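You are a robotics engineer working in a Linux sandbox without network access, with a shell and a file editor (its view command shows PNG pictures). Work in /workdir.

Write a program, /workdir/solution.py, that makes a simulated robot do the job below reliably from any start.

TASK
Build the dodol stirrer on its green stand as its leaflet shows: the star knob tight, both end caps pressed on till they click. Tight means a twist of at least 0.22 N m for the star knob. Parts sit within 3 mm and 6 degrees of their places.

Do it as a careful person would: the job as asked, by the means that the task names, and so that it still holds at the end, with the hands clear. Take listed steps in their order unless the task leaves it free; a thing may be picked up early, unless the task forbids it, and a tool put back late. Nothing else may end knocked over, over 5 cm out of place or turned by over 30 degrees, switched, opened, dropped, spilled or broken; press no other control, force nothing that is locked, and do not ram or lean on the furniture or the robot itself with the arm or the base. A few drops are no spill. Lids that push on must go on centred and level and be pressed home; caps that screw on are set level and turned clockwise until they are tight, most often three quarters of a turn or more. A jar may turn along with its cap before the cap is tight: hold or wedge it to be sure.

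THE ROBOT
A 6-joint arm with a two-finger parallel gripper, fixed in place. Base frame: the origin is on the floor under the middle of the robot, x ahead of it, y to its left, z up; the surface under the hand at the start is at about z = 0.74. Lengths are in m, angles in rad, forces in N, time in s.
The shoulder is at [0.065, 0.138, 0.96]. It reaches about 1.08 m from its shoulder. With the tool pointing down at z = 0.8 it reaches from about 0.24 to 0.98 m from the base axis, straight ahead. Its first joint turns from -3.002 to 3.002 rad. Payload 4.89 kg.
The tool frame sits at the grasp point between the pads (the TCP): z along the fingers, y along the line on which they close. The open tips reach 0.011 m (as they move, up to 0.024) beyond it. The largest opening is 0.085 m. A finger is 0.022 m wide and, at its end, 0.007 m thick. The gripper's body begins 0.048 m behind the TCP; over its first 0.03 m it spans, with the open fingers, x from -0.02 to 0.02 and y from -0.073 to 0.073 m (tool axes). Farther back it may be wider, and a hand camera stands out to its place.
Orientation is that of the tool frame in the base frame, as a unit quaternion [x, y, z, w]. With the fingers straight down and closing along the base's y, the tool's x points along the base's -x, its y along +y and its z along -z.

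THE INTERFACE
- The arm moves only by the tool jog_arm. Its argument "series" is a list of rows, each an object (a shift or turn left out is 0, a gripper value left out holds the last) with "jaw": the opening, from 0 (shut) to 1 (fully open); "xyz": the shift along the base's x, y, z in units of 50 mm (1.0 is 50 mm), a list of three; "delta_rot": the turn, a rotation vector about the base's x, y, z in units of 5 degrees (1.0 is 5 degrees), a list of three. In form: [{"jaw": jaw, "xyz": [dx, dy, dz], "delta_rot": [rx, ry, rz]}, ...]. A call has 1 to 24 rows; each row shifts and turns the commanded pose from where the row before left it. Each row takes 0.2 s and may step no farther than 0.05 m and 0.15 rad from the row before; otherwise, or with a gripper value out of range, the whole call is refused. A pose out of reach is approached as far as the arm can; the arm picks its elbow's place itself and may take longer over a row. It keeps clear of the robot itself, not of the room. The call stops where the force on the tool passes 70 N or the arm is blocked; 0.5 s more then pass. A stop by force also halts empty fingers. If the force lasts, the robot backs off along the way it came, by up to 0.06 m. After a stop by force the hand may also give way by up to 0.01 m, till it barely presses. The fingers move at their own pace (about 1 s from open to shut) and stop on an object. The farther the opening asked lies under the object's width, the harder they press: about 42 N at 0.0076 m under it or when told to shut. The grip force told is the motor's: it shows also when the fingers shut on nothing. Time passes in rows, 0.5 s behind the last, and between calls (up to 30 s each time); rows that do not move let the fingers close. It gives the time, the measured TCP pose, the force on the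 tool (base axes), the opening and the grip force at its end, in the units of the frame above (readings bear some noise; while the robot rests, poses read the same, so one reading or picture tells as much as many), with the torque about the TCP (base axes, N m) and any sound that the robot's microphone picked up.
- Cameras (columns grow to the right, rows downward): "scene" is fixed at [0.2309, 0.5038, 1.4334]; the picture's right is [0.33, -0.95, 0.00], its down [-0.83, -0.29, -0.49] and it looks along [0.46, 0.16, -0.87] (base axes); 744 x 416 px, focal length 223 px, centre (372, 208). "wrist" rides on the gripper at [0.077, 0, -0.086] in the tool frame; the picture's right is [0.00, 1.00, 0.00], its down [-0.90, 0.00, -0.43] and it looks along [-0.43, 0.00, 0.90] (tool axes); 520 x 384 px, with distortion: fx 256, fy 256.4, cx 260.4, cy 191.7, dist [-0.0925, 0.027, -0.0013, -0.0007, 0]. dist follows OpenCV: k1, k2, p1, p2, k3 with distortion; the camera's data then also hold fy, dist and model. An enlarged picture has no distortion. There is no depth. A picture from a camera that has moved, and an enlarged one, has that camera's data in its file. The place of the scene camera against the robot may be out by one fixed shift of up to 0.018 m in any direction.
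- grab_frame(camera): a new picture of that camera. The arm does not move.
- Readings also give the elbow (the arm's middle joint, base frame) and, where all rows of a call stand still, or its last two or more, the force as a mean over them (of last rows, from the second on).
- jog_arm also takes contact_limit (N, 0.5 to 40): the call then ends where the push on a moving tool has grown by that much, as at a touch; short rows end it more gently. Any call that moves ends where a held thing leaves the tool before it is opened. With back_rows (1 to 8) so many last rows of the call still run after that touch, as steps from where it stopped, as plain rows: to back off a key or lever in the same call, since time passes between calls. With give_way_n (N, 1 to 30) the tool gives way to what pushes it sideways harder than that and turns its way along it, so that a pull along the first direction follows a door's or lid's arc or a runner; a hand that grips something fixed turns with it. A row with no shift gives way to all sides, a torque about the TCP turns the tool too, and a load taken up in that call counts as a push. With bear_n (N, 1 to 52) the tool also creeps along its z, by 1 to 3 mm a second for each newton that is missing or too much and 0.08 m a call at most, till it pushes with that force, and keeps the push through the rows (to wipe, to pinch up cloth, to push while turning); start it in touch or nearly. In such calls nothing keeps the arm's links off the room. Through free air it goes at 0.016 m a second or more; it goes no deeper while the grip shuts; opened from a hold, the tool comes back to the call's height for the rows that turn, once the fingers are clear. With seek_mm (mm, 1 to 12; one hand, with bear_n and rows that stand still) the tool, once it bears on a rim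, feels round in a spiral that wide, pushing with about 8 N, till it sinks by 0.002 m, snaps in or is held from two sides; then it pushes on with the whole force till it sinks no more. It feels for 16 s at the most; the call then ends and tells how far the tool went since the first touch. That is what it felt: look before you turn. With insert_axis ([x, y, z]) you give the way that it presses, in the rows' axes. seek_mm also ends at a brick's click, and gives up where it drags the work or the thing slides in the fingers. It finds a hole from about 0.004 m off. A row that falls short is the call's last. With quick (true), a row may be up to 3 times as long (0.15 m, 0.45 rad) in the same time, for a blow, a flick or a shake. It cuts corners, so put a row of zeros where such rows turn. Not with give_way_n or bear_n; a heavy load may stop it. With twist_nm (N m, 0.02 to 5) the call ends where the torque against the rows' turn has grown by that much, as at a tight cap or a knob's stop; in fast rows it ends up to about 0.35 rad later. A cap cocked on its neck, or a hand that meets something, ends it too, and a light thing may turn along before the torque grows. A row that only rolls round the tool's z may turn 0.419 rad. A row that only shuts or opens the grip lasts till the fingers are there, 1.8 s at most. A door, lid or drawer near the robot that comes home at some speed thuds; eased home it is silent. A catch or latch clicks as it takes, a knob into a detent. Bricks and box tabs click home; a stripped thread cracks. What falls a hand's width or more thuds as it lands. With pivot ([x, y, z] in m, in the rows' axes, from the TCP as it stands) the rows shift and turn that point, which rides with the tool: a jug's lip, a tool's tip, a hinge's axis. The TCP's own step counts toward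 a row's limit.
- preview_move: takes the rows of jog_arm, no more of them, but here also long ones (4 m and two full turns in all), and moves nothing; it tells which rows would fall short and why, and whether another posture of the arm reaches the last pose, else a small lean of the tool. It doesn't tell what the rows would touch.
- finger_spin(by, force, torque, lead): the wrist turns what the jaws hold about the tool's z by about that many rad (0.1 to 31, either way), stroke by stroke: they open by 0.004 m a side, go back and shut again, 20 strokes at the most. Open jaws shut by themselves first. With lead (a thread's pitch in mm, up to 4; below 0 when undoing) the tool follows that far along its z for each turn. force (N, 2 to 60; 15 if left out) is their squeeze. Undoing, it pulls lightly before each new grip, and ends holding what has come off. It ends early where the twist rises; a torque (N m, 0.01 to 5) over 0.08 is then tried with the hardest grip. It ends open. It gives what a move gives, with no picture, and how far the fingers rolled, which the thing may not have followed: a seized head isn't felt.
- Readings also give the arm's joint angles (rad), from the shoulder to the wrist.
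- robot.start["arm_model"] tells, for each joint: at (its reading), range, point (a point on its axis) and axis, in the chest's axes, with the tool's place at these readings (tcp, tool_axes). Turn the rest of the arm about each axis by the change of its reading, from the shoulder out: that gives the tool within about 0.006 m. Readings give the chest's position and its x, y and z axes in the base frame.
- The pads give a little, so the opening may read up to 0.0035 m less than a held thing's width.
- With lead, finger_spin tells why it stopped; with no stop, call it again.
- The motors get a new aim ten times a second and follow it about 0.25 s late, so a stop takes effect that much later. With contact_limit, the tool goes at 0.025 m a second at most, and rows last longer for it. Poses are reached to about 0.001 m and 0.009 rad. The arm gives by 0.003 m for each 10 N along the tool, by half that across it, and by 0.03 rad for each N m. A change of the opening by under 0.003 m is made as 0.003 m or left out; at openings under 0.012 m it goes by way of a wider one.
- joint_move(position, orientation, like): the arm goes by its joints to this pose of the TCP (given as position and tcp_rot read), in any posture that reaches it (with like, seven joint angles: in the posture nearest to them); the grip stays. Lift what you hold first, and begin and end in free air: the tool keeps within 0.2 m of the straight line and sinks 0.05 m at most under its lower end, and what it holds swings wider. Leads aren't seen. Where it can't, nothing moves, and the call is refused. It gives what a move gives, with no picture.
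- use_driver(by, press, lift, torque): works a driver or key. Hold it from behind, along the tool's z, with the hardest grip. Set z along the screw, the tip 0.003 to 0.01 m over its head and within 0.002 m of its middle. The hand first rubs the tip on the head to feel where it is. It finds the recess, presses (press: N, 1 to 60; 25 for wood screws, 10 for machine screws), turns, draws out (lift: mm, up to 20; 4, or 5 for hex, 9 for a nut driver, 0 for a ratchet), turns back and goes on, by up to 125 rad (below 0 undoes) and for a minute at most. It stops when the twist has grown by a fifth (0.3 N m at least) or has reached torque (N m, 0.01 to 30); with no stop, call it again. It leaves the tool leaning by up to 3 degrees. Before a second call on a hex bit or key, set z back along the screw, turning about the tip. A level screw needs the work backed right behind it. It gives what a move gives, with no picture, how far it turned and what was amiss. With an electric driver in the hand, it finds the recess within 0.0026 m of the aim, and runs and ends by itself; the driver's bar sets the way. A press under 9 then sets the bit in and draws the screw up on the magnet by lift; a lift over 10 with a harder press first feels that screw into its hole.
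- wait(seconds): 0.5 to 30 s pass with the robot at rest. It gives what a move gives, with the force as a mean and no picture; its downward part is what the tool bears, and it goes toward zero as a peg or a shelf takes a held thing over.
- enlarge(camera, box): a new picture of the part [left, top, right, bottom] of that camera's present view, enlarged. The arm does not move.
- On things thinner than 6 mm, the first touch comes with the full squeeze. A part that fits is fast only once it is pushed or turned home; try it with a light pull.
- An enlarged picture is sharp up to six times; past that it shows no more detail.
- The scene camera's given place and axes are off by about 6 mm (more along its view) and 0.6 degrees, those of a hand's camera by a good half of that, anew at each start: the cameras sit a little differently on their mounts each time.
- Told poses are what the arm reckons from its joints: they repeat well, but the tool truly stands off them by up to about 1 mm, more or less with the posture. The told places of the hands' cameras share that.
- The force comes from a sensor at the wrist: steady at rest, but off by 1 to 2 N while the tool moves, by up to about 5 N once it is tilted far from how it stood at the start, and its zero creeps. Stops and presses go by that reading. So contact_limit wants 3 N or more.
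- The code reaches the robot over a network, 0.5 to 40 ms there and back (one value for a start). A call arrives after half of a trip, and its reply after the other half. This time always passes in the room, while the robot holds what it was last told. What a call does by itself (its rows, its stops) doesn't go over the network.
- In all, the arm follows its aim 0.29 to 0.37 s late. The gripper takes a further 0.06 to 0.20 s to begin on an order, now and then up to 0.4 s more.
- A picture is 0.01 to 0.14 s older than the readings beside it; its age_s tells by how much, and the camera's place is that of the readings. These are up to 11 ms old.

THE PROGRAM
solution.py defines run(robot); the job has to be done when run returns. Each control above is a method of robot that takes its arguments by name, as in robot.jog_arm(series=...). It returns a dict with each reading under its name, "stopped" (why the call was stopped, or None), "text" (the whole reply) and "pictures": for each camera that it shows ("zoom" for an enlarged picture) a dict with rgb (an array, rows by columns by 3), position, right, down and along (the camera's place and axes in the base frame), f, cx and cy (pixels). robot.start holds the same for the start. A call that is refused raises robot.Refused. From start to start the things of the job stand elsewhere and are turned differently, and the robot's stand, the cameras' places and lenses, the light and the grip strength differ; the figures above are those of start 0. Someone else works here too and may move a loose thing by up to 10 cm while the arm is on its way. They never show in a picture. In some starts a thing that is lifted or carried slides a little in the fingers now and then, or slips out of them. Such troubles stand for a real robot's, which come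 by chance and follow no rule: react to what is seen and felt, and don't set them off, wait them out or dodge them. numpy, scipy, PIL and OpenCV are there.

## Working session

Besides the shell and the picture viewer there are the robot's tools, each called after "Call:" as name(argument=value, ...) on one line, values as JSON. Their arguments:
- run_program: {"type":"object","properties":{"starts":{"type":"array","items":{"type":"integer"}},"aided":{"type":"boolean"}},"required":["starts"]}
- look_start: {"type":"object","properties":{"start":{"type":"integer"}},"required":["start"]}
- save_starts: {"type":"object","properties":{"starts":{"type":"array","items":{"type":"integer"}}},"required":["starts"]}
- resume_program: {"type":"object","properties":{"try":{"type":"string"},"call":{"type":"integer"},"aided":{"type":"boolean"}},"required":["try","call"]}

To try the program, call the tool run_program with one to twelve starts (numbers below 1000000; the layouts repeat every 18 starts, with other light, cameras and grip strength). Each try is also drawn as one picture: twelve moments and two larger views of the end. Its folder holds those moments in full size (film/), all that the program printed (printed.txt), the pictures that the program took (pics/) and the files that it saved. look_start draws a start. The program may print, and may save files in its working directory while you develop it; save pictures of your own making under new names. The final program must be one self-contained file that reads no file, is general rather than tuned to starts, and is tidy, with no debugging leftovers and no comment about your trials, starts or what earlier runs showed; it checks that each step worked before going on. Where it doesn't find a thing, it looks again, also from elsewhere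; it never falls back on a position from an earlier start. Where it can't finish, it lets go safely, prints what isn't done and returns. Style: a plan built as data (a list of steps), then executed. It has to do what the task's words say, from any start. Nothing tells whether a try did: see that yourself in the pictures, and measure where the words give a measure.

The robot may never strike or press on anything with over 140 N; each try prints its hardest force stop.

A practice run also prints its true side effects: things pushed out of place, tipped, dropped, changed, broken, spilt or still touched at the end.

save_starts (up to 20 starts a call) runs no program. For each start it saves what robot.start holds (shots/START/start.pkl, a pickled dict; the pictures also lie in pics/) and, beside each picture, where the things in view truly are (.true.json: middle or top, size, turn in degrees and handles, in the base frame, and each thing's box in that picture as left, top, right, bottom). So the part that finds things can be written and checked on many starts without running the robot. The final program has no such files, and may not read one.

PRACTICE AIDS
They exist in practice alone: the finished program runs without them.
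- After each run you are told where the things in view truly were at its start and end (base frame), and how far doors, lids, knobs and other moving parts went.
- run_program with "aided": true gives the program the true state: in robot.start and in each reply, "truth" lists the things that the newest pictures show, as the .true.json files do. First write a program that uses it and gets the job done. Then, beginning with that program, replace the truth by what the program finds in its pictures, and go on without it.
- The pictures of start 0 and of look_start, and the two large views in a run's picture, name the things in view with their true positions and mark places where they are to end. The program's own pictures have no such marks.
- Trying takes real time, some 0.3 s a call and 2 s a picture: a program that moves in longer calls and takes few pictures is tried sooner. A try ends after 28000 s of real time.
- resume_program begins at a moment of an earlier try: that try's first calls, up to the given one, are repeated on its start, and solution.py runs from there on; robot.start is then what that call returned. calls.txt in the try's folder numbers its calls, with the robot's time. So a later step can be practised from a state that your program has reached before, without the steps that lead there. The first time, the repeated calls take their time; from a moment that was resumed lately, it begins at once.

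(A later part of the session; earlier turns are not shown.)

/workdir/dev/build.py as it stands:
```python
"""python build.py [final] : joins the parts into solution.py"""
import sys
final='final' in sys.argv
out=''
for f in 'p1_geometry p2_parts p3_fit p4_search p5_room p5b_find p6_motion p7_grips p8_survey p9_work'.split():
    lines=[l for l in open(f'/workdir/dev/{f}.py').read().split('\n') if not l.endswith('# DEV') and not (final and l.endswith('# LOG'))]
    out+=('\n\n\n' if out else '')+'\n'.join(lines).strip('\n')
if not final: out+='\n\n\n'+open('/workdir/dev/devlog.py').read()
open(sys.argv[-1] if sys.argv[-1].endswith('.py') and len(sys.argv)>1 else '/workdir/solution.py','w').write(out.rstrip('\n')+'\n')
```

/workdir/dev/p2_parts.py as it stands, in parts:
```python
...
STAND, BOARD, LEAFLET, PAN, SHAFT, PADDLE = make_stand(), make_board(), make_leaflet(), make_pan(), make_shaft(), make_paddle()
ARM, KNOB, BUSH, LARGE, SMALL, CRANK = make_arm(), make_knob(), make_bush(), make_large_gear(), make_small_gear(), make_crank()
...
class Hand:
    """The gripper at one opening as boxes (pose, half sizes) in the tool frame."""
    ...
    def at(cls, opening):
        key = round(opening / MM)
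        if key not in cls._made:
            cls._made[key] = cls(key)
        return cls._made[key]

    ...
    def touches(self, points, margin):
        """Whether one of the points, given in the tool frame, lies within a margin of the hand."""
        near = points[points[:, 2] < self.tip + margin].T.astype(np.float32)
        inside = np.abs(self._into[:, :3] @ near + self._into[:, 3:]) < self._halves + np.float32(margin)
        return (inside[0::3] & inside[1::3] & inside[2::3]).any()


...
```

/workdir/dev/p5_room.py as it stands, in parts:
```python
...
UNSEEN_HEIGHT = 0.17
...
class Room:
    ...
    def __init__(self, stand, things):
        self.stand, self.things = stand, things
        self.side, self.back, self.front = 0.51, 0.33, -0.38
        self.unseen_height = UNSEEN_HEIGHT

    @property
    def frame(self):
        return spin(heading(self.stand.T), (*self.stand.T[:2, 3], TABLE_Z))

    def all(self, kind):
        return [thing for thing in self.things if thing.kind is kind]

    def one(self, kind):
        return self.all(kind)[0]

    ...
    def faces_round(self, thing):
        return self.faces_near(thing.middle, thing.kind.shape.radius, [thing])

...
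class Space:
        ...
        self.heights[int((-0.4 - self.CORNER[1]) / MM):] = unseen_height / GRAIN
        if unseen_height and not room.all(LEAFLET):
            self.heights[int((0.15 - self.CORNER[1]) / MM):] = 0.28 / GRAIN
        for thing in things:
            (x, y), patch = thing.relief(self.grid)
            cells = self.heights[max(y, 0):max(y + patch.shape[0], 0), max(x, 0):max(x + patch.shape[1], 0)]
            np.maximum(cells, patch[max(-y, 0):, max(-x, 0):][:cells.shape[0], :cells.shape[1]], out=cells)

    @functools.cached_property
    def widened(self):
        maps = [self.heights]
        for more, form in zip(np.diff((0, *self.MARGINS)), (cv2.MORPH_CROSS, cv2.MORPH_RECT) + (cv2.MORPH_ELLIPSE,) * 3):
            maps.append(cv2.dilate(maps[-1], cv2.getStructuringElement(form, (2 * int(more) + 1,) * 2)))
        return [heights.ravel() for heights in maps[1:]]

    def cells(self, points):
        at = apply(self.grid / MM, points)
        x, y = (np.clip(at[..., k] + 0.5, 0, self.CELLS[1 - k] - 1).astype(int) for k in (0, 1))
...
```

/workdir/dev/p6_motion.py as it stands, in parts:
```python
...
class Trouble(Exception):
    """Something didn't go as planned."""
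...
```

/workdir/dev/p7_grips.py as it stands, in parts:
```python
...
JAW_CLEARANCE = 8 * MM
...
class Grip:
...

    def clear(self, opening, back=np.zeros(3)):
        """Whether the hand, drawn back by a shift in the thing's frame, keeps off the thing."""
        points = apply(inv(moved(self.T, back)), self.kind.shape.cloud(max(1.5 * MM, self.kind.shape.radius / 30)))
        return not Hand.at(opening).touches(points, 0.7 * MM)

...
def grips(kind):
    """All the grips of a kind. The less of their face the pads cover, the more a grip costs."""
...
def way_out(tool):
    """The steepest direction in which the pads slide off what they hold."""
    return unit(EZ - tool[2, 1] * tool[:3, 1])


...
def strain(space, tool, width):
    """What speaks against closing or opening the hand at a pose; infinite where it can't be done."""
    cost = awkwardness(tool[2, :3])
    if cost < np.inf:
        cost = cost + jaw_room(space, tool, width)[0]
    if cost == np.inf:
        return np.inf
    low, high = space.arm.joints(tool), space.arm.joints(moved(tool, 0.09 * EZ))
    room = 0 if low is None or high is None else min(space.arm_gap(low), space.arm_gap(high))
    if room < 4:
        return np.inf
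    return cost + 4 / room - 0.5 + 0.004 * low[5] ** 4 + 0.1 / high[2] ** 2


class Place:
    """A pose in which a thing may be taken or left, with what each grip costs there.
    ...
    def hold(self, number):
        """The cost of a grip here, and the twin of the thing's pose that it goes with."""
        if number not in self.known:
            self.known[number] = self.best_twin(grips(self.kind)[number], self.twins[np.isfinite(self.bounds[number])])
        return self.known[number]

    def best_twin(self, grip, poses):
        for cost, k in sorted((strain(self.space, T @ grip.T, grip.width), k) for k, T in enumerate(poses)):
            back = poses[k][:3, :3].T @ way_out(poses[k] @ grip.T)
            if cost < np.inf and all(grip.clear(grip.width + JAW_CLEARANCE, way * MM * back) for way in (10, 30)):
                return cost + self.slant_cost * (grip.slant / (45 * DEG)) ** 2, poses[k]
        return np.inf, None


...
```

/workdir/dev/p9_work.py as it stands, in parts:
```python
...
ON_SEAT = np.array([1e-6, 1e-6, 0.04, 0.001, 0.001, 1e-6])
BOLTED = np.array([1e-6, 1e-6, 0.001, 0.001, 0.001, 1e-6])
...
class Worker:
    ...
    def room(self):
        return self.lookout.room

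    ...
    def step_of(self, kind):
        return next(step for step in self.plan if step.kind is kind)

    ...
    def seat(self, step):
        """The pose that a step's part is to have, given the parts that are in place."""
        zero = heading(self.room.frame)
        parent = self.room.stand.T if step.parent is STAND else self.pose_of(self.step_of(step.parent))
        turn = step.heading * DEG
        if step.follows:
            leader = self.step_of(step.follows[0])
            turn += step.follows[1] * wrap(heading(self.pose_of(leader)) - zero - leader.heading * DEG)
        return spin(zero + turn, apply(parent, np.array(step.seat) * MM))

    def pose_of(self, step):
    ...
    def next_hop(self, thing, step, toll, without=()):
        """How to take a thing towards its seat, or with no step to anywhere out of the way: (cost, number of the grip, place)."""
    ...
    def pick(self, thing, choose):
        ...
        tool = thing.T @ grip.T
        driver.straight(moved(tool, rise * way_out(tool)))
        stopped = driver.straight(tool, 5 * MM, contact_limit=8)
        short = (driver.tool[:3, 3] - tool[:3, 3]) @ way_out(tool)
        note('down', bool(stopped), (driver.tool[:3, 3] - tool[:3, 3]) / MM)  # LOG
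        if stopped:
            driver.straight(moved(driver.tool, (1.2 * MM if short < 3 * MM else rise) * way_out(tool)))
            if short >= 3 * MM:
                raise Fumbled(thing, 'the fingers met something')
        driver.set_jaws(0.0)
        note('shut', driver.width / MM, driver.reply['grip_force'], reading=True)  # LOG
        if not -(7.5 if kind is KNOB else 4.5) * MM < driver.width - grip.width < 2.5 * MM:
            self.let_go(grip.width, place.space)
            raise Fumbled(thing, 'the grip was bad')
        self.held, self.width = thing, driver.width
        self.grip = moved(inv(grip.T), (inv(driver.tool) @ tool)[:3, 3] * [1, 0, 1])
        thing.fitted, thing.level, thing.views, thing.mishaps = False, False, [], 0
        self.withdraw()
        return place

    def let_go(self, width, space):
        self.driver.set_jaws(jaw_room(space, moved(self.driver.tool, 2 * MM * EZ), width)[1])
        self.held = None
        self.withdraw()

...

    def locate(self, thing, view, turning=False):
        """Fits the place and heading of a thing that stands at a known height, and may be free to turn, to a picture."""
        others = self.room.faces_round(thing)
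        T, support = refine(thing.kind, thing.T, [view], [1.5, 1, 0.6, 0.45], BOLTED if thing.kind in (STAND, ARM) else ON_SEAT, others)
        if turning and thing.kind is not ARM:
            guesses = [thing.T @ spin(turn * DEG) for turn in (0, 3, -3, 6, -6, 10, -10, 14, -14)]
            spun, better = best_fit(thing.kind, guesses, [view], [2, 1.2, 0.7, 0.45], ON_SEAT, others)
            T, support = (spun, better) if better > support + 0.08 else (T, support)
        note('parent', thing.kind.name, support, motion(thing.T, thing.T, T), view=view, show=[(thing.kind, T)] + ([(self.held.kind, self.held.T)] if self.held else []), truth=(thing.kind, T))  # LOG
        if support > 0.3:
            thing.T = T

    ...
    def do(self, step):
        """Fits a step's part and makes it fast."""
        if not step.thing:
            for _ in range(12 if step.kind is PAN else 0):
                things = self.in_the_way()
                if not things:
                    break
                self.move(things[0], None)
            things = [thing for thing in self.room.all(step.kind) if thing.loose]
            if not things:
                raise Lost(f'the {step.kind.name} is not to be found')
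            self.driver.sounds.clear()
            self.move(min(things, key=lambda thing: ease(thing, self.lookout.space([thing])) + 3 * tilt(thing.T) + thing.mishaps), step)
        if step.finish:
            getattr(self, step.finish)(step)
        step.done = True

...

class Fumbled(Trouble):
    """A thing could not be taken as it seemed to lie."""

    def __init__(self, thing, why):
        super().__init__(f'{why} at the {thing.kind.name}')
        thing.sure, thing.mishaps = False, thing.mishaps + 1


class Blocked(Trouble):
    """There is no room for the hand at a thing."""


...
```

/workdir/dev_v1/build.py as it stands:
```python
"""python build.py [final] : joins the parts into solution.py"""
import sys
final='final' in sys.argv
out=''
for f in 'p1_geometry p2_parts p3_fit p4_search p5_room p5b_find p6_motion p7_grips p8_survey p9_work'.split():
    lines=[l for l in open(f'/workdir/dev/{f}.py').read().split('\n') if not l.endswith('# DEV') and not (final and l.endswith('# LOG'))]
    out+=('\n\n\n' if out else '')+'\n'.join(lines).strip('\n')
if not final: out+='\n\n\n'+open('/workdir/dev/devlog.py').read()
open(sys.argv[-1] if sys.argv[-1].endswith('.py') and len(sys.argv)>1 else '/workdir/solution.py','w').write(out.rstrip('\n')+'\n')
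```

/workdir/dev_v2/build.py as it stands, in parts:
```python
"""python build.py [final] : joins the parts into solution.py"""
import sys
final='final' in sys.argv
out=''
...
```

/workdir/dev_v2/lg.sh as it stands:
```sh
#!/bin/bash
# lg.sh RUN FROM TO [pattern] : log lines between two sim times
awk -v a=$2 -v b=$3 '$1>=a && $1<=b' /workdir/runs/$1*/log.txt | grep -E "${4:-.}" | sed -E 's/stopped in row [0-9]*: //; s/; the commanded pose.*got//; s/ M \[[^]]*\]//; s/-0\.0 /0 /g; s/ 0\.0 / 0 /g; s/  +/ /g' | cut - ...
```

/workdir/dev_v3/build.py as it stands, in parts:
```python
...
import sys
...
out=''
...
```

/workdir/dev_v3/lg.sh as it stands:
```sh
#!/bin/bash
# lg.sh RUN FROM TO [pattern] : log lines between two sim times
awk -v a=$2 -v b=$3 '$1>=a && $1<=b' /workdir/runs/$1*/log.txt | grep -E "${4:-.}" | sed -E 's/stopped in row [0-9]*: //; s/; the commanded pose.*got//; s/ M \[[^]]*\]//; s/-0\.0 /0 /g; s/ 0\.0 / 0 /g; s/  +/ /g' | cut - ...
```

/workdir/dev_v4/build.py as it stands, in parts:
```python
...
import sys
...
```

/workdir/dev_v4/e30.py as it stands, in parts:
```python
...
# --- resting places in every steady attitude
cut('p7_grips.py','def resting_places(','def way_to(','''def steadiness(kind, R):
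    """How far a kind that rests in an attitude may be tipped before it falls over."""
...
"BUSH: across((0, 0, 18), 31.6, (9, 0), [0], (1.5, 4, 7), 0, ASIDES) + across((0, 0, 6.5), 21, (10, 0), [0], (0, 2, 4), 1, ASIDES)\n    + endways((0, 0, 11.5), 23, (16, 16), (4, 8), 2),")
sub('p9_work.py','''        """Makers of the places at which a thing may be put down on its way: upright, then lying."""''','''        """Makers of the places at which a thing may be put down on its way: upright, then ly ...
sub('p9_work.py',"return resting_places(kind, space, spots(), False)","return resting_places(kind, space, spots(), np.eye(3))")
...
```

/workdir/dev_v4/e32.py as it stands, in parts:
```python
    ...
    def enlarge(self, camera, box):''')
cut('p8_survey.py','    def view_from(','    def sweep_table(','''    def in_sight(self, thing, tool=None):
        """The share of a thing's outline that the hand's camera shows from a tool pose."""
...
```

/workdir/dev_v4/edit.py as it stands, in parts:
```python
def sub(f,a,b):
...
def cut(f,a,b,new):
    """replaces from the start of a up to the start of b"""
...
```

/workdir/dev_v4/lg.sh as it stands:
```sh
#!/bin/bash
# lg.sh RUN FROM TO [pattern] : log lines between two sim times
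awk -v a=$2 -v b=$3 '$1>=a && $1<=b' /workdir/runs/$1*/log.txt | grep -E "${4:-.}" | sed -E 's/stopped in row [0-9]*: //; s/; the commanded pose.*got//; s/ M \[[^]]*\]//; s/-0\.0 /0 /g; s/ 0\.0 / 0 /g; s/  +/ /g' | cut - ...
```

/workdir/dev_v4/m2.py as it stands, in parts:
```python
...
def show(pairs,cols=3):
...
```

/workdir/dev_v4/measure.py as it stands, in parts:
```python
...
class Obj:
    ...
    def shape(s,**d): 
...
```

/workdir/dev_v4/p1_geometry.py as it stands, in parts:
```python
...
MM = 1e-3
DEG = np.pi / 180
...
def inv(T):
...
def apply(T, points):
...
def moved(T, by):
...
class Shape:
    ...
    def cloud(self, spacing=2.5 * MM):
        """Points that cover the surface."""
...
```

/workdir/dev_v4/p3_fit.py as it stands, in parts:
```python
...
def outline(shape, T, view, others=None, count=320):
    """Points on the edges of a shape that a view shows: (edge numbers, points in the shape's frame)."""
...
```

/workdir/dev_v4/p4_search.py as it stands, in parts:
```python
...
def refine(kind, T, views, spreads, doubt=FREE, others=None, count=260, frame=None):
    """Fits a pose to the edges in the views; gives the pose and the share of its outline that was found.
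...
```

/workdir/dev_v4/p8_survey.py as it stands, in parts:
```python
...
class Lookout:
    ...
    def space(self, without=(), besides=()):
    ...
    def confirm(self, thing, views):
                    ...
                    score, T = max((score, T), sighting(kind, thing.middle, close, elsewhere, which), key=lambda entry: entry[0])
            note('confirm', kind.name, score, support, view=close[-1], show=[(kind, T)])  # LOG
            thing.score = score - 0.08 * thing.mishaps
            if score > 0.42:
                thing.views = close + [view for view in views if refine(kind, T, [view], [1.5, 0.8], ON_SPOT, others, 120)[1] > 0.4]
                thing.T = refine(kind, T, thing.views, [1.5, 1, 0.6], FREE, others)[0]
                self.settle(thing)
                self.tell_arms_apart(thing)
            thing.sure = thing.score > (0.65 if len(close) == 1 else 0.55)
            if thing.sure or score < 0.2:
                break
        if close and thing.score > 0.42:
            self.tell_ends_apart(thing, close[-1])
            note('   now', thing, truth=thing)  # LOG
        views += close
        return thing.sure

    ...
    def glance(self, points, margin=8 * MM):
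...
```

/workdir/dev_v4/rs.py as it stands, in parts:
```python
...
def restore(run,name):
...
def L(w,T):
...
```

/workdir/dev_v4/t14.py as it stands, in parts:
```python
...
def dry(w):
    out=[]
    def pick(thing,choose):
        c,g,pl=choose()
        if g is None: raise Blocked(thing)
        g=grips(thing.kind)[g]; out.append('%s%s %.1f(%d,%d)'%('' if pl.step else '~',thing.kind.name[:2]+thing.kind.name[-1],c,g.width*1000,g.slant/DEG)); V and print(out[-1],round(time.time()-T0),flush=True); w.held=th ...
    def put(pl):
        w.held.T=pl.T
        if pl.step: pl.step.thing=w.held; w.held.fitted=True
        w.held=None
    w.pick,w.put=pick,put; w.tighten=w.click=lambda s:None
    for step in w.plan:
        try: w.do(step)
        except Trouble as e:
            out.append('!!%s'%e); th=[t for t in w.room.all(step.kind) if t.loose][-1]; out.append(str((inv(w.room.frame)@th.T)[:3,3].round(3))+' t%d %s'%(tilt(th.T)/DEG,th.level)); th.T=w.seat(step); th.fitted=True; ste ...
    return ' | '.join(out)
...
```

View /workdir/tmp/s2.png

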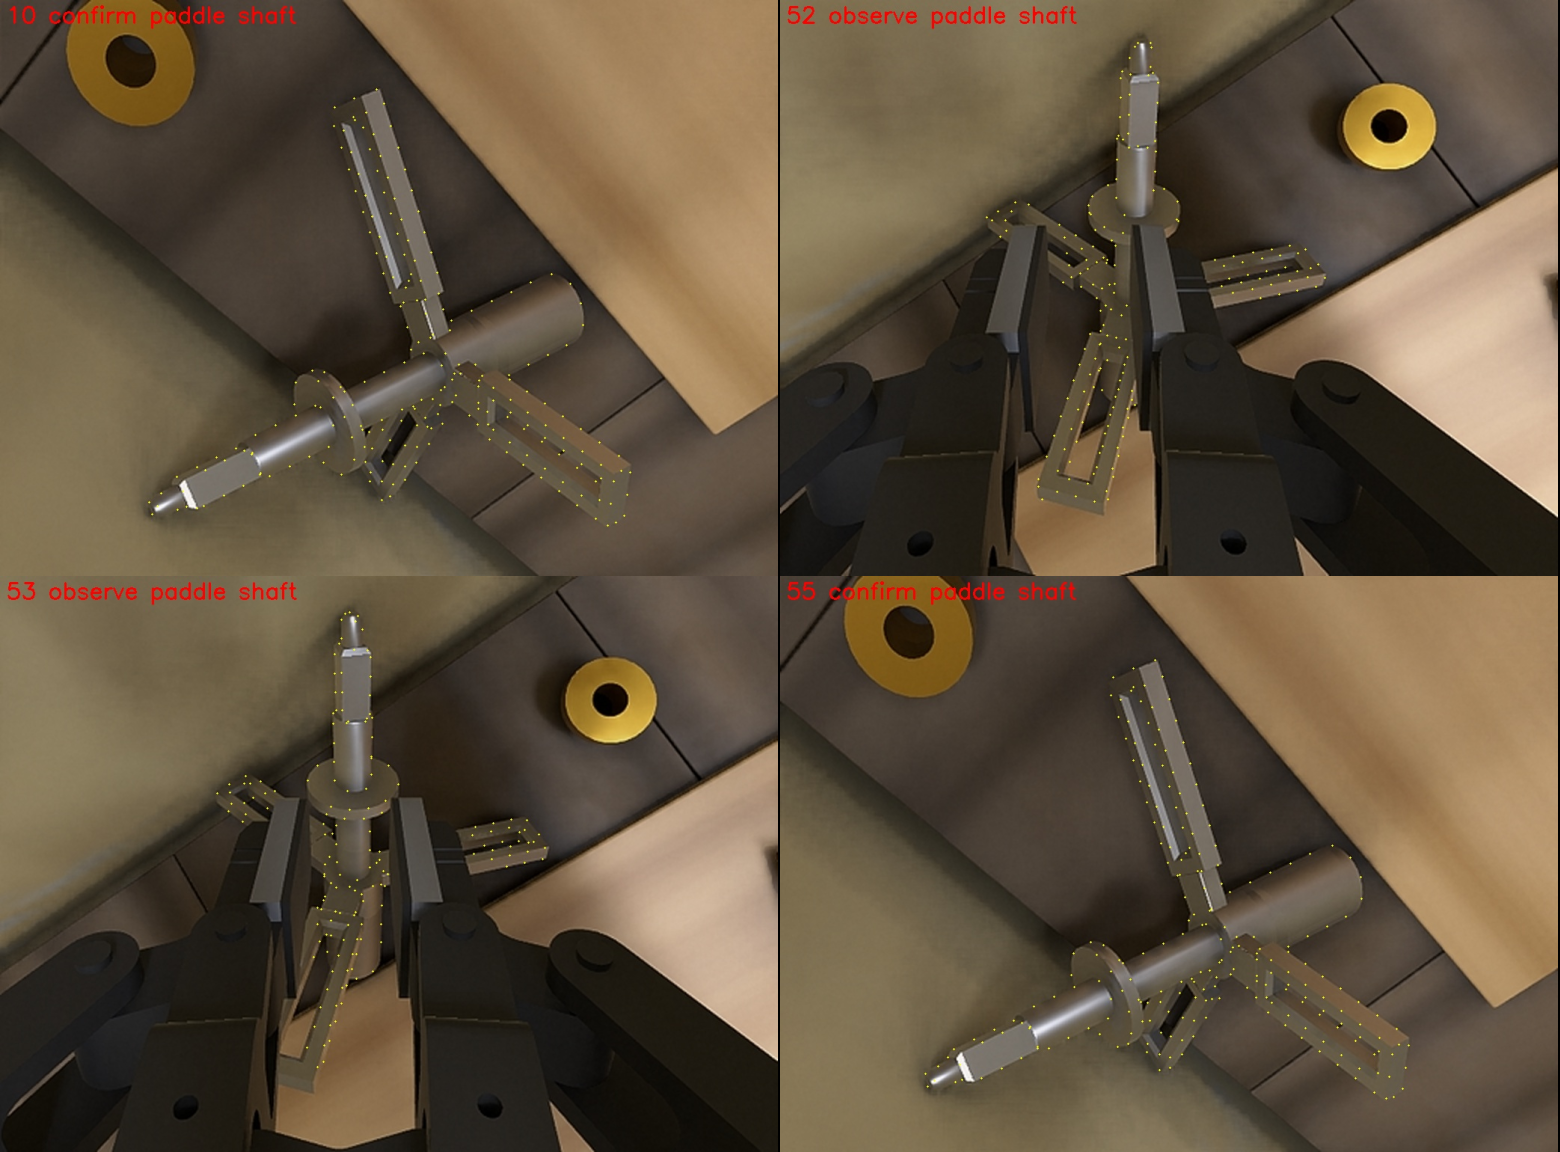

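View /workdir/tmp/s.png

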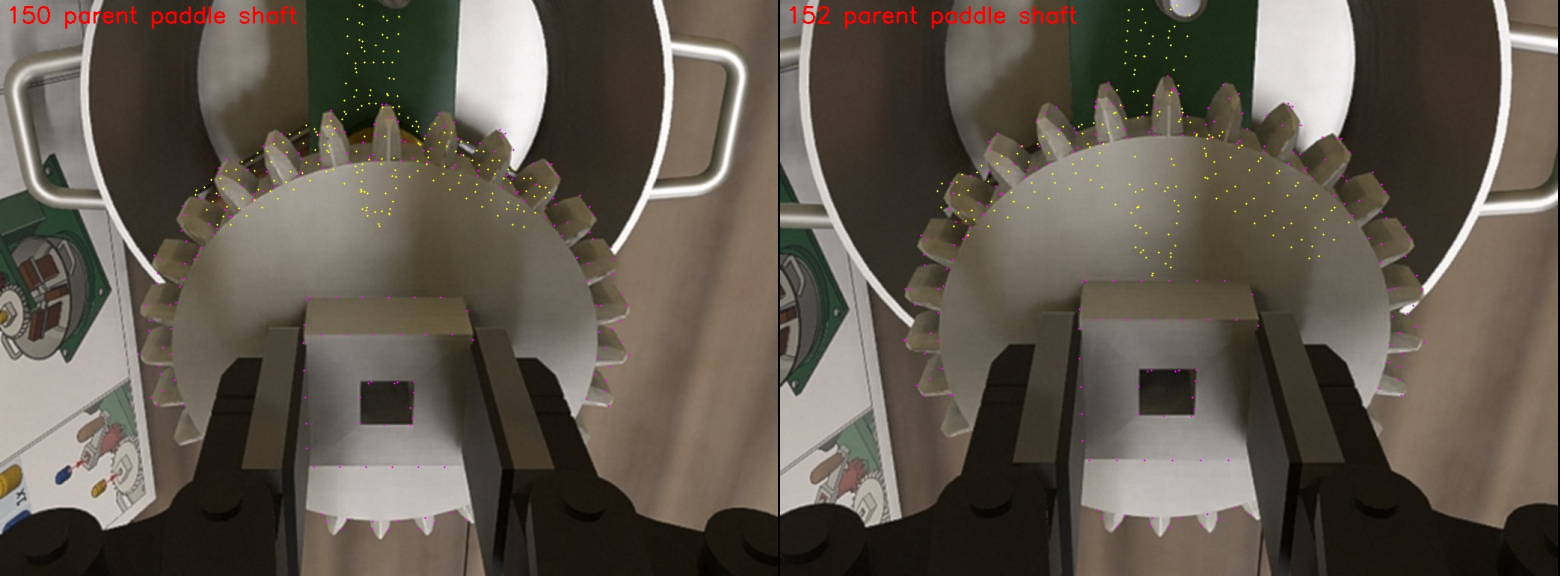

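```bash
cd /workdir/dev; cat p3_fit.py | sed -n 1,110p; cat > t31.py <<'EOF'
from rs import *
w=restore('015_start27',53); sh=w.room.one(SHAFT); step=w.plan[1]
c,n,pl=w.next_hop(sh,step,2); g=grips(SHAFT)[n]
print(c,g.width,g.slant/DEG,(g.T[:3,3]/MM).round(1),g.T[:3,:3].round(2))
tool=sh.T@g.T; print('tool',L(w,tool),'axes z',tool[2,:3].round(2))
cl=SHAFT.shape.cloud(1.5*MM); H=Hand.at(g.width+8*MM)
for back in (0,5,10,15,20,24,30):
    P=apply(inv(moved(tool,back*MM*way_out(tool)))@sh.T,cl); k=P[:,2].argmin()
    top=P[P[:,2]<P[k,2]+0.004]
    print(back,(top.min(0)/MM).round(),(top.max(0)/MM).round(),[H.touches(P,m*MM) for m in (0,0.7,2,4)])
EOF
python t31.py; grep -A1 "contact_limit': 8" ../runs/015_start27/replies.txt | grep -E "time_s: 28[78]" | cut -c1-330
```

```text
from p1_geometry import *  # DEV


# ---------------------------------------------------------------- pictures and edge fitting

class Camera:
    """What is learnt about one of the robot's cameras: the correction of its told place and its tone for the table."""

    def __init__(self, trust=1.0):
        self.mount = np.eye(4)
        self.table = np.log(np.array([130, 113, 99], np.float32))
        self.trust = trust


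class Eye:
    """A pinhole view. `hidden` holds the faces of the robot's own parts before it."""

    def __init__(self, told, f, width, height, centre=None, source=Camera()):
        self.told, self.source, self.f, self.width, self.height = told, source, f, width, height
        self.centre = np.array([width / 2, height / 2] if centre is None else centre) - 0.5
        self.hidden = np.zeros((0, 3, 3))

    @property
    def camera(self):
        return self.told @ self.source.mount

    def pixels(self, seen):
        """Pixels of points given in the camera's frame."""
        return self.f * seen[..., :2] / np.maximum(seen[..., 2:], 1e-3) + self.centre

    def project(self, points):
        return self.pixels(apply(inv(self.camera), points))

    def inside(self, pixels, margin=2):
        return ((pixels > margin) & (pixels < [self.width - 1 - margin, self.height - 1 - margin])).all(-1)

    def on_plane(self, pixels, z):
        """Where the pixels' rays meet a level plane."""
        flat = (np.asarray(pixels, float) - self.centre) / self.f
        rays = np.concatenate([flat, np.ones_like(flat[..., :1])], -1) @ self.camera[:3, :3].T
        return self.camera[:3, 3] + rays * ((z - self.camera[2, 3]) / rays[..., 2:])

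    def takes_in(self, point, radius):
        seen = apply(inv(self.camera), point)
        return seen[2] > 0.02 and self.inside(self.pixels(seen), -1.5 * radius * self.f / seen[2])

    def scale(self, point):
        """Pixels to a metre at a point."""
        return self.f / max(apply(inv(self.camera), point)[2], 0.02)


class View(Eye):
    """An undistorted picture with its camera."""

    def __init__(self, picture, source):
        self.rgb = np.ascontiguousarray(picture['rgb'])
        axes = np.array([picture['right'], picture['down'], picture['along']]).T
        told = pose(Rotation.from_matrix(axes).as_matrix(), picture['position'])
        super().__init__(told, picture['f'], *self.rgb.shape[1::-1], (picture['cx'], picture['cy']), source)
        self.tone = cv2.GaussianBlur(np.log(self.rgb.astype(np.float32) + 20), (0, 0), 0.8)

    def sample(self, image, points):
        """The values of an image of this view at points of the room, and which of them lie in the picture."""
        seen = apply(inv(self.camera), points)
        pixels = np.clip(self.pixels(seen), -9, 9999).astype(np.float32)
        return cv2.remap(image, pixels[..., 0], pixels[..., 1], cv2.INTER_LINEAR), self.inside(pixels) & (seen[..., 2] > 0.02)

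    def shadow(self, faces):
        """A mask of the pixels that faces, given in the camera's frame, cover."""
        mask = np.zeros((self.height, self.width), np.uint8)
        for corners in self.pixels(faces[(faces[:, :, 2] > 0.01).all(1)]).round().astype(np.int32):
            cv2.fillConvexPoly(mask, corners, 1)
        return mask


def covered(points, faces, slack=0.8 * MM):
    """Which points lie behind one of the faces; both in the camera's frame."""
    if not len(faces) or not len(points):
        return np.zeros(len(points), bool)
    faces = faces[(faces[:, :, 2] > 0.005).all(1)]
    flat, spot = faces[:, :, :2] / faces[:, :, 2:], points[:, :2] / points[:, 2:]
    faces = faces[((flat.max(1) > spot.min(0)) & (flat.min(1) < spot.max(0))).all(1)]
    a, b, c = faces[:, 0], faces[:, 1], faces[:, 2]
    sides = np.stack([np.cross(b, c), np.cross(c, a), np.cross(a, b)])
    volume = np.einsum('ij,ij->i', a, sides[0])
    front = volume < -1e-13
    sides = (sides[:, front] / volume[front, None]).astype(np.float32)
    near = (points * (1 - slack / np.linalg.norm(points, axis=1, keepdims=True))).astype(np.float32)
    u, v, w = (near @ side.T for side in sides)
    return ((u >= 0) & (v >= 0) & (w >= 0) & (u + v + w > 1)).any(1)


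def outline(shape, T, view, others=None, count=320):
    """Points on the edges of a shape that a view shows: (edge numbers, points in the shape's frame)."""
    seen = inv(view.camera) @ T
    eye = inv(seen)[:3, 3]
    edges = shape.edges
    ray = eye - edges[:, 0]
    first, second = (np.einsum('ij,ij->i', ray, edges[:, k]) > 0 for k in (2, 3))
    chosen = np.flatnonzero((first != second) | (shape.creased & first))
    ends = view.pixels(apply(seen, edges[chosen, :2]))
    length = np.minimum(np.linalg.norm(ends[:, 1] - ends[:, 0], axis=1), 2000)
    total = np.r_[0, np.cumsum(length)]
    step = max(total[-1] / count, 2.5)
    marks = np.arange(step / 2, total[-1], step)
    k = np.searchsorted(total, marks) - 1
    number, part = chosen[k], ((marks - total[k]) / length[k])[:, None]
    points = edges[number, 0] * (1 - part) + edges[number, 1] * part
    there = apply(seen, points)
    keep = view.inside(view.pixels(there)) & (there[:, 2] > 0.02)
5.232710572044452 0.012 82.5 [ -3.9 -14.5  69. ] [[ 0.03  0.97  0.26]
 [ 0.13 -0.26  0.96]
 [ 0.99 -0.   -0.13]]
tool <527.2 63.2 60.9 h-177.8 t149.1> axes z [ 0.49 -0.17 -0.86]
0 [-33. -25. -57.] [-26. -10. -53.] [np.False_, np.False_, np.True_, np.True_]
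5 [-35. -25. -53.] [-29. -10. -49.] [np.False_, np.False_, np.False_, np.True_]
10 [-38. -25. -48.] [-31. -10. -44.] [np.False_, np.False_, np.True_, np.True_]
15 [-40. -25. -44.] [-33. -10. -40.] [np.True_, np.True_, np.True_, np.True_]
20 [-42. -25. -40.] [-36. -10. -36.] [np.True_, np.True_, np.True_, np.True_]
24 [-44. -25. -36.] [-38. -10. -32.] [np.True_, np.True_, np.True_, np.True_]
30 [-47. -25. -31.] [-41. -10. -27.] [np.False_, np.False_, np.True_, np.True_]
   time_s: 288.5 | position: [0.8684, 0.3177, 0.8247] | tcp_rot: [0.735, -0.623, 0.25, 0.1] | wrist_force: [-2.5, 1.9, 0.0] | torque: [-0.15, -0.13, 0.0] | grip_width: 0.0189 | grip_force: 0.8 | joint angles: [0.363, 1.114, 0.0, 0.778, 1.965, 2.11, -1.393] | elbow: [0.4139, 0.142, 1.1478] | joints allow a turn about the tool's z
```

```bash
cd /workdir/dev; ./lg.sh 015_start26 275 380 | grep -v -E "^ *[0-9]+ +now" | head -50; sed -n 110,176p p3_fit.py
```

```text
 277 observe paddle 0.87 0.87 1.5 #64
 278 observe paddle 0.86 0.85 0.92 #65
 281 down False [0.84 -0.36 0.21]
 283 shut 50.0 32.9 F [0.4 -0.9 0.2] w 50.0
 285 TROUBLE paddle a part slipped in the fingers
 309 confirm paddle 0.73 0.11 #66
 309 stock 67 missing [] mount [0.029 0 -0.15] [-1.2 -0.17 -2.7] walls 574.5 347.5
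 309 pick paddle 12.0 w 16.0 slant 90.0 to <58.2 -188.0 2.4 h-90.0 t83.6> False
 319 observe paddle 0.87 0.87 1.6 #68
 320 observe paddle 0.86 0.86 1.1 #69
 323 down False [0.066 -0.31 0.58]
 325 shut 0 26.4 F [-0.1 0.1 2.9] w 0.0
 328 TROUBLE paddle the grip was bad at the paddle
 347 confirm paddle 0.79 0.84 #70
 347 stock 71 missing [] mount [0.029 0 -0.15] [-1.2 -0.17 -2.7] walls 574.5 347.5
 347 pick paddle 12.8 w 42.0 slant 142.5 to <-337.5 -273.5 2.4 h-45.0 t83.6> False
 353 observe paddle 0.9 0.9 0.62 #72
 354 observe paddle 0.9 0.9 0.65 #73
 358 down False [0.61 0.39 0.51]
 360 shut 42.0 32.2 F [1.0 -1.0 0.3] w 42.0
 361 hold paddle 0.9 (0.0 0.3 0 | 0.1 -0.1 -0.1) or 0.92 (0.3 0.3 0.2 | 0 -1.0 -0.3) 42.0 ERR 0 -0 0 y0 t-0 #74
 368 hold paddle 0.94 (0 0.1 0.1 | 0 -0.1 -0.0) or 0.93 (0.2 0 0.2 | 0 -1.0 -0.0) 42.0 ERR -0 -1 -1 y0 t0 #75
 371 hold paddle 0.92 (0.0 0 0 | 0 -0.1 0.0) or 0.92 (0.2 0 0.2 | 0 -0.9 0.0) 42.0 ERR -0 -1 -1 y0 t1 #76
 373 lower False [0.89 -0.26 -0.45] F [1.8 -2.5 2.5] w 42.0
 379 observe paddle 0.89 0.85 1.9 #77
 379 pick paddle 7.7 w 50.0 slant 60.0 to <259.9 28.8 10.0 h0.2 t0.0> False
    keep = view.inside(view.pixels(there)) & (there[:, 2] > 0.02)
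    number, points, there = number[keep], points[keep], there[keep]
    faces = [apply(seen, shape.faces), view.hidden]
    if others is not None:
        faces.append(apply(inv(view.camera), others))
    keep = ~covered(there, np.concatenate(faces))
    return number[keep], points[keep]


class Match:
    """The edges in a picture that lie near a shape's outline, and how a motion would shift that outline."""

    def __init__(self, shape, T, view, visible, reach):
        self.number, self.local = visible
        self.trust = view.source.trust
        seen = inv(view.camera) @ T
        self.points = apply(T, self.local)
        self.seen = apply(seen, self.local)
        way = unit(shape.edges[self.number, 1] - shape.edges[self.number, 0]) @ seen[:3, :3].T
        self.pixels = view.pixels(self.seen)
        along = unit(view.pixels(self.seen + 1e-4 * way) - self.pixels)
        self.normal = np.c_[-along[:, 1], along[:, 0]]
        depth = self.seen[:, 2:]
        self.slope = np.c_[self.normal, -(self.normal * self.seen[:, :2]).sum(1, keepdims=True) / depth] * view.f / depth
        self.world_slope = self.slope @ view.camera[:3, :3].T
        self.offsets, self.strength = self._search(view, along, reach)

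    def _search(self, view, along, reach, keep=5):
        steps = np.arange(-reach - 2, reach + 3, dtype=np.float32)
        lines = []
        for side in (-1.5, 0, 1.5):
            at = (self.pixels + side * along)[:, None] + steps[:, None] * self.normal[:, None]
            at = at.astype(np.float32)
            lines.append(cv2.remap(view.tone, at[..., 0], at[..., 1], cv2.INTER_LINEAR, borderMode=cv2.BORDER_REPLICATE))
        mean = sum(lines) / 3
        across = contrast((mean[:, 2:] - mean[:, :-2]) / 2)
        edge = np.maximum(across - contrast((lines[2] - lines[0])[:, 1:-1] / 3), 0)
        left, mid, right = across[:, :-2], across[:, 1:-1], across[:, 2:]
        peak = np.where((mid > left) & (mid >= right), edge[:, 1:-1], 0)
        exact = steps[2:-2] + 0.5 * (left - right) / np.minimum(left - 2 * mid + right, -1e-9)
        best = np.argsort(-peak / (1 + np.abs(steps[2:-2]) / reach), axis=1)[:, :keep]
        peak = np.take_along_axis(peak, best, 1)
        return np.where(peak > 0, np.take_along_axis(exact, best, 1), 99), peak ** 2 / (peak ** 2 + 0.025 ** 2)

    def pull(self, shifted, spread):
        """For each point: how far its edge is off, and the weight of that."""
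        off = self.offsets - shifted[:, None]
        weight = self.strength * np.exp(-0.5 * (off / spread) ** 2)
        total = weight.sum(1)
        return (weight * off).sum(1) / (total + 1e-9), total / (total + 0.15)

    def support(self, shifted, spread):
        return (self.strength * np.exp(-0.5 * ((self.offsets - shifted[:, None]) / spread) ** 2)).max(1)

    def by_body(self, about):
        """Pixel shift for a turn about a point and a shift of the shape, in base axes."""
        return np.c_[np.cross(self.points - about, self.world_slope), self.world_slope]

    def by_mount(self):
        """Pixel shift for a turn and a shift of the camera, in its own axes."""
        return -np.c_[np.cross(self.seen, self.slope), self.slope]


def contrast(step):
    """The size of a step in log colour; a change of hue counts more than one of brightness."""
    grey = step.mean(-1, keepdims=True)
    return np.sqrt(grey[..., 0] ** 2 + 3 * ((step - grey) ** 2).mean(-1))
```

```bash
cd /workdir/dev; cat > t32.py <<'EOF'
from rs import *
import re,collections
res=collections.defaultdict(list)
for d in sorted(glob.glob('/workdir/runs/015_*')):
    run=d.split('/')[-1]
    for l in open(d+'/log.txt'):
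        m=re.match(r' *\d+ parent ([a-z ]+) ([\d.]+) \((.*?)\)(.*)#(\d+)',l)
        if not m: continue
        w=restore(run,int(m[5])); kind,T=w.show[0]
        th=min(w.room.all(kind),key=lambda t:np.linalg.norm(t.T[:3,3]-T[:3,3]))
        n=len(outline(kind.shape,T,w.view,w.room.faces_round(th))[0])
        res[(kind.name,w.held.kind.name if w.held else None)].append((n,float(m[2]),m[3].split()[-1]))
for k,v in res.items():
    a=np.array([x[:2] for x in v]); print(k,len(v),'n',int(a[:,0].min()),int(np.median(a[:,0])),int(a[:,0].max()),'support',a[:,1].min(),np.median(a[:,1]),'turn',max(abs(float(x[2])) for x in v))
EOF
python t32.py
```

```text
('parts board', 'paddle') 30 n 40 55 99 support 0.65 0.765 turn 0.5
('stand', 'pan') 18 n 0 0 0 support 0.0 0.0 turn 0.0
('pan', None) 6 n 302 305 308 support 0.64 0.755 turn 0.1
('pan', 'paddle shaft') 10 n 139 200 205 support 0.69 0.735 turn 0.4
('paddle shaft', None) 5 n 252 256 270 support 0.68 0.7 turn 0.1
('paddle shaft', 'paddle') 30 n 37 52 157 support 0.58 0.69 turn 1.8
('paddle', None) 15 n 138 177 238 support 0.76 0.83 turn 0.3
('stand', 'gear arm') 10 n 4 56 61 support 0.0 0.72 turn 0.0
('gear arm', None) 5 n 281 291 294 support 0.74 0.78 turn 0.0
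('stand', 'star knob') 10 n 12 13 14 support 0.66 0.72 turn 0.0
('star knob', None) 10 n 209 212 221 support 0.82 0.87 turn 0.6
('gear arm', 'brass bush') 10 n 48 63 128 support 0.69 0.86 turn 0.0
('brass bush', None) 5 n 167 179 184 support 0.88 0.91 turn 0.2
('paddle shaft', 'large gear') 10 n 0 10 42 support 0.0 0.435 turn 13.8
('large gear', None) 5 n 232 244 249 support 0.76 0.79 turn 0.1
('gear arm', 'small gear') 10 n 44 96 148 support 0.59 0.65 turn 0.0
('small gear', None) 5 n 220 224 232 support 0.75 0.79 turn 0.3
('small gear', 'crank') 10 n 4 33 197 support 0.0 0.69 turn 1.7
('crank', None) 5 n 218 225 236 support 0.62 0.64 turn 0.6
('large gear', 'yellow end cap') 12 n 30 99 116 support 0.54 0.745 turn 0.3
('yellow end cap', None) 5 n 193 211 228 support 0.86 0.91 turn 0.3
('gear arm', 'blue end cap') 10 n 14 30 34 support 0.42 0.535 turn 0.0
('blue end cap', None) 5 n 214 219 227 support 0.89 0.91 turn 0.0
```

```bash
cd /workdir/dev; python - <<'EOF'
from edit import *
cut('p7_grips.py',"    def clear(self, opening, back","    @functools.cached_property\n    def fits",
'''    def clear(self, opening, way=None):
        """Whether the hand keeps off the thing, also while it is drawn back along a way given in the thing's frame."""
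        points = self.kind.shape.cloud(max(1.5 * MM, self.kind.shape.radius / 30))
        backs = [np.zeros(3)] if way is None else np.arange(3 * MM, min(2 * self.kind.shape.radius, 0.08), 4 * MM)[:, None] * way
        return not any(Hand.at(opening).touches(apply(inv(moved(self.T, back)), points), 0.7 * MM) for back in backs)

''')
sub('p7_grips.py',"all(grip.clear(grip.width + JAW_CLEARANCE, way * MM * back) for way in (10, 30)):","grip.clear(grip.width + JAW_CLEARANCE, back):")
sub('p7_grips.py',"""    return cost + 4 / room - 0.5 + 0.004 * low[5] ** 4 + 0.1 / high[2] ** 2
""","""    cost += sum(4 for T in space.room.mishaps if np.linalg.norm((T - tool)[:3, 3]) < 8 * MM and T[:3, 2] @ tool[:3, 2] > 0.96)
    return cost + 4 / room - 0.5 + 0.004 * low[5] ** 4 + 0.1 / high[2] ** 2
""")
sub('p5_room.py',"""        self.unseen_height = UNSEEN_HEIGHT

""","""        self.unseen_height = UNSEEN_HEIGHT
        self.mishaps = []   # tool poses at which a grip has failed

""")
sub('p9_work.py',"raise Fumbled(thing, 'the fingers met something')","raise self.fumbled(thing, tool, 'the fingers met something')")
sub('p9_work.py',"raise Fumbled(thing, 'the grip was bad')","raise self.fumbled(thing, tool, 'the grip was bad')")
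sub('p9_work.py',"""    def let_go(self, width, space):""","""    def fumbled(self, thing, tool, why):
        \"\"\"Notes that a thing could not be taken as it seemed to lie; gives the trouble.\"\"\"
        thing.sure, thing.mishaps = False, thing.mishaps + 1
        self.room.mishaps.append(tool)
        return Trouble(f'{why} at the {thing.kind.name}')

    def let_go(self, width, space):""")
cut('p9_work.py',"class Fumbled(Trouble):","class Blocked","")
cut('p9_work.py',"    def locate(self, thing, view, turning=False):","        if turning and thing.kind is not ARM:",
'''    def locate(self, thing, view, turning=False):
        """Fits the place and heading of a thing that stands at a known height, and may be free to turn, to a picture."""
        others, bolted = self.room.faces_round(thing), thing.kind in (STAND, ARM)
        if len(outline(thing.kind.shape, thing.T, view, others)[0]) < (10 if bolted else 35):
            return
        T, support = refine(thing.kind, thing.T, [view], [1.5, 1, 0.6, 0.45], BOLTED if bolted else ON_SEAT, others)
''')
sub('p9_work.py',"        if turning and thing.kind is not ARM:","        if turning and not bolted:")
sub('p9_work.py',"        if support > 0.3:\n            thing.T = T","        if support > 0.4:\n            thing.T = T")
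sub('p9_work.py',"""            self.driver.sounds.clear()
""","""            if step.follows:
                leader = self.step_of(step.follows[0]).thing
                self.locate(leader, self.lookout.glance(apply(leader.T, leader.kind.shape.corners)), turning=True)
            self.driver.sounds.clear()
""")
sub('p8_survey.py',"""        if close and thing.score > 0.42:
""","""        thing.sure = thing.score > 0.55
        if close and thing.score > 0.42:
""")
sub('p8_survey.py',"""            thing.sure = thing.score > (0.65 if len(close) == 1 else 0.55)
            if thing.sure or score < 0.2:
                break
""","""            thing.sure = thing.score > 0.65
            if thing.sure or score < 0.2:
                break
""")
sub('t14.py',"w.tighten=w.click=lambda s:None","w.tighten=w.click=lambda s:None; w.locate=lambda *a,**k:None; w.lookout.glance=lambda *a:None")
EOF
grep -n "\.clear(" *.py | grep -v sounds | cut -c1-140
cat > t31.py <<'EOF'
from rs import *
w=restore('015_start27',53); sh=w.room.one(SHAFT); step=w.plan[1]
for k in range(3):
    t0=time.time(); c,n,pl=w.next_hop(sh,step,2)
    if n is None: print('none'); break
    g=grips(SHAFT)[n]; tool=Place(SHAFT,sh.T,pl.space).hold(n)[1]@g.T
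    print(round(c,1),g.width,g.slant/DEG,(g.T[:3,3]/MM).round(1),L(w,tool),'to',L(w,pl.T),round(time.time()-t0,1)); w.room.mishaps.append(tool)
EOF
python t31.py; (python t14.py 18 19 20 21 22 23 24 25 > /tmp/a.txt 2>&1 &  python t14.py 26 28 30 32 34 35 > /tmp/b.txt 2>&1; wait); cat /tmp/a.txt /tmp/b.txt | sed -E 's/\| (pae 0\.[89]\(16,0\)|pae 1\.[012]\(16,0\))/| P/g; s/\| [a-z]{3} [01]\.[0-9]\([0-9]+,[07]\) //g'
```

```text
p7_grips.py:61:        return self.clear(self.width + 3 * MM) and self.clear(self.width + 9 * MM)
p7_grips.py:171:            if cost < np.inf and grip.clear(grip.width + JAW_CLEARANCE, back):
t16.py:13:            r='reach' if lo is None else 'reachhi' if hi is None else 'hand' if jaw_room(sp,tool,g.width)[0]==np.inf else 'arm' if
6.8 0.012 67.5 [  5.  -18.8 114.1] <548.6 32.1 87.5 h100.0 t141.3> to <-321.0 -251.0 0.0 h45.1 t0.0> 2.5
7.3 0.012 105.0 [ -0.  -20.4 100.5] <541.1 43.5 82.5 h-163.2 t122.7> to <-376.4 -266.0 8.6 h-44.9 t51.8> 1.6
7.4 0.012 90.0 [  5.5 -20.4 106. ] <542.4 36.0 83.7 h58.5 t126.8> to <-376.4 -266.0 8.6 h-44.9 t51.8> 1.5
0 ~stb 0.6(39,7) | ~pae 4.0(50,59) | ~pae 7.5(16,90) | P | ~pae 5.5(50,59) | P | ~pae 6.1(50,45) | P | ~brh 5.1(31,67) | smr 1.2(24,15) | yep 2.5(18,22) | blp 3.5(18,15) 10 s
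1 pan 0.4(10,0) | ~pae 8.7(50,82) | ~pae 7.6(50,59) | P | ~pae 6.6(50,45) | P | ~pae 11.6(16,90) | ~pae 7.5(50,59) | P | crk 6.4(20,0) | yep 2.0(18,15) | blp 2.4(18,22) 8 s
2 ~stb 0.2(39,0) | ~blp 0.3(18,0) | ~crk 0.6(26,0) | ~pae 6.0(50,45) | ~pae 9.1(16,90) | pat 1.6(12,15) | P | ~pae 4.8(16,37) | P | ~pae 11.4(16,90) | pae 3.4(16,15) | lar 2.2(26,7) 9 s
3 ~stb 0.1(39,0) | ~pae 0.6(16,0) | ~yep 0.8(18,0) | P | ~pae 5.9(50,67) | P | ~pae 10.8(16,90) | ~pae 7.5(50,59) | P | brh 3.1(31,15) 5 s
4 ~pae 3.2(50,59) | ~pae 4.1(50,45) | P | P | P | ~stb 3.2(39,7) | crk 3.1(26,15) | yep 2.4(18,22) 5 s
5 ~stb 0.2(39,0) | ~pae 5.8(50,59) | P | ~pae 5.4(50,15) | P | ~pae 9.3(50,82) | ~pae 7.7(50,59) | P 6 s
6 ~stb 0.2(39,0) | ~pae 7.5(50,119) | ~pae 8.7(50,82) | ~pae 7.8(50,45) | P | ~pae 5.9(50,45) | P | ~pae 5.9(50,52) | P | yep 2.1(18,15) | blp 2.4(18,22) 8 s
7 ~gem 0.6(44,0) | ~pae 6.7(50,82) | ~yep 3.2(18,52) | ~pae 6.0(50,45) | P | ~pae 9.1(50,82) | ~pae 7.9(50,37) | P | ~pae 11.3(16,90) | pae 3.6(16,22) | ~stb 2.7(39,22) 13 s
8 ~blp 5.4(18,97) | ~pae 4.4(50,59) | P | ~pae 11.6(16,90) | ~pae 7.7(50,59) | P | ~pae 11.5(16,90) | pae 3.4(16,22) | crk 6.3(20,7) | blp 5.1(18,29) 13 s
10 ~yep 0.3(18,0) | ~pae 4.6(50,67) | ~pat 5.8(12,59) | P | ~pae 8.5(50,82) | ~pae 7.6(50,59) | P | ~pae 11.8(42,105) | ~pae 7.5(50,59) | P 9 s
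12 ~pae 6.6(42,89) | ~pae 4.0(50,59) | ~blp 1.9(18,15) | P | ~pae 5.5(50,59) | P | ~pae 10.9(16,90) | ~pae 7.5(50,59) | P | gem 5.0(44,0) | brh 2.4(31,15) | ~yep 9.2(18,89) | yep 7.1(18,45) 10 s
14 ~stb 0.2(39,0) | ~blp 1.4(18,15) | ~pae 6.9(42,89) | ~pae 7.6(16,90) | pat 2.2(12,15) | ~pae 5.7(50,59) | P | ~pae 5.7(50,59) | P | ~pae 8.7(50,89) | ~pae 7.7(50,59) | P 10 s
16 ~stb 0.2(39,0) | ~yep 1.4(18,15) | ~pae 6.9(42,89) | ~pae 5.7(50,59) | P | ~pae 11.8(16,90) | ~pae 7.9(50,59) | P | ~pae 10.7(16,90) | pae 3.4(16,15) | smr 1.5(24,22) | crk 4.4(26,0) | blp 2.4(18,22) 17 s
17 ~smr 0.5(14,0) | pat 2.9(12,29) | ~pae 5.7(50,59) | P | ~pae 10.9(16,90) | ~pae 7.8(50,59) | P | ~pae 10.5(16,90) | pae 3.4(16,15) | ~stb 3.8(39,37) | ~blp 5.9(18,52) 9 s
```

```bash
cd /workdir/dev; python build.py; python -c "import ast;ast.parse(open('/workdir/solution.py').read())"
```

```text
(no output)
```

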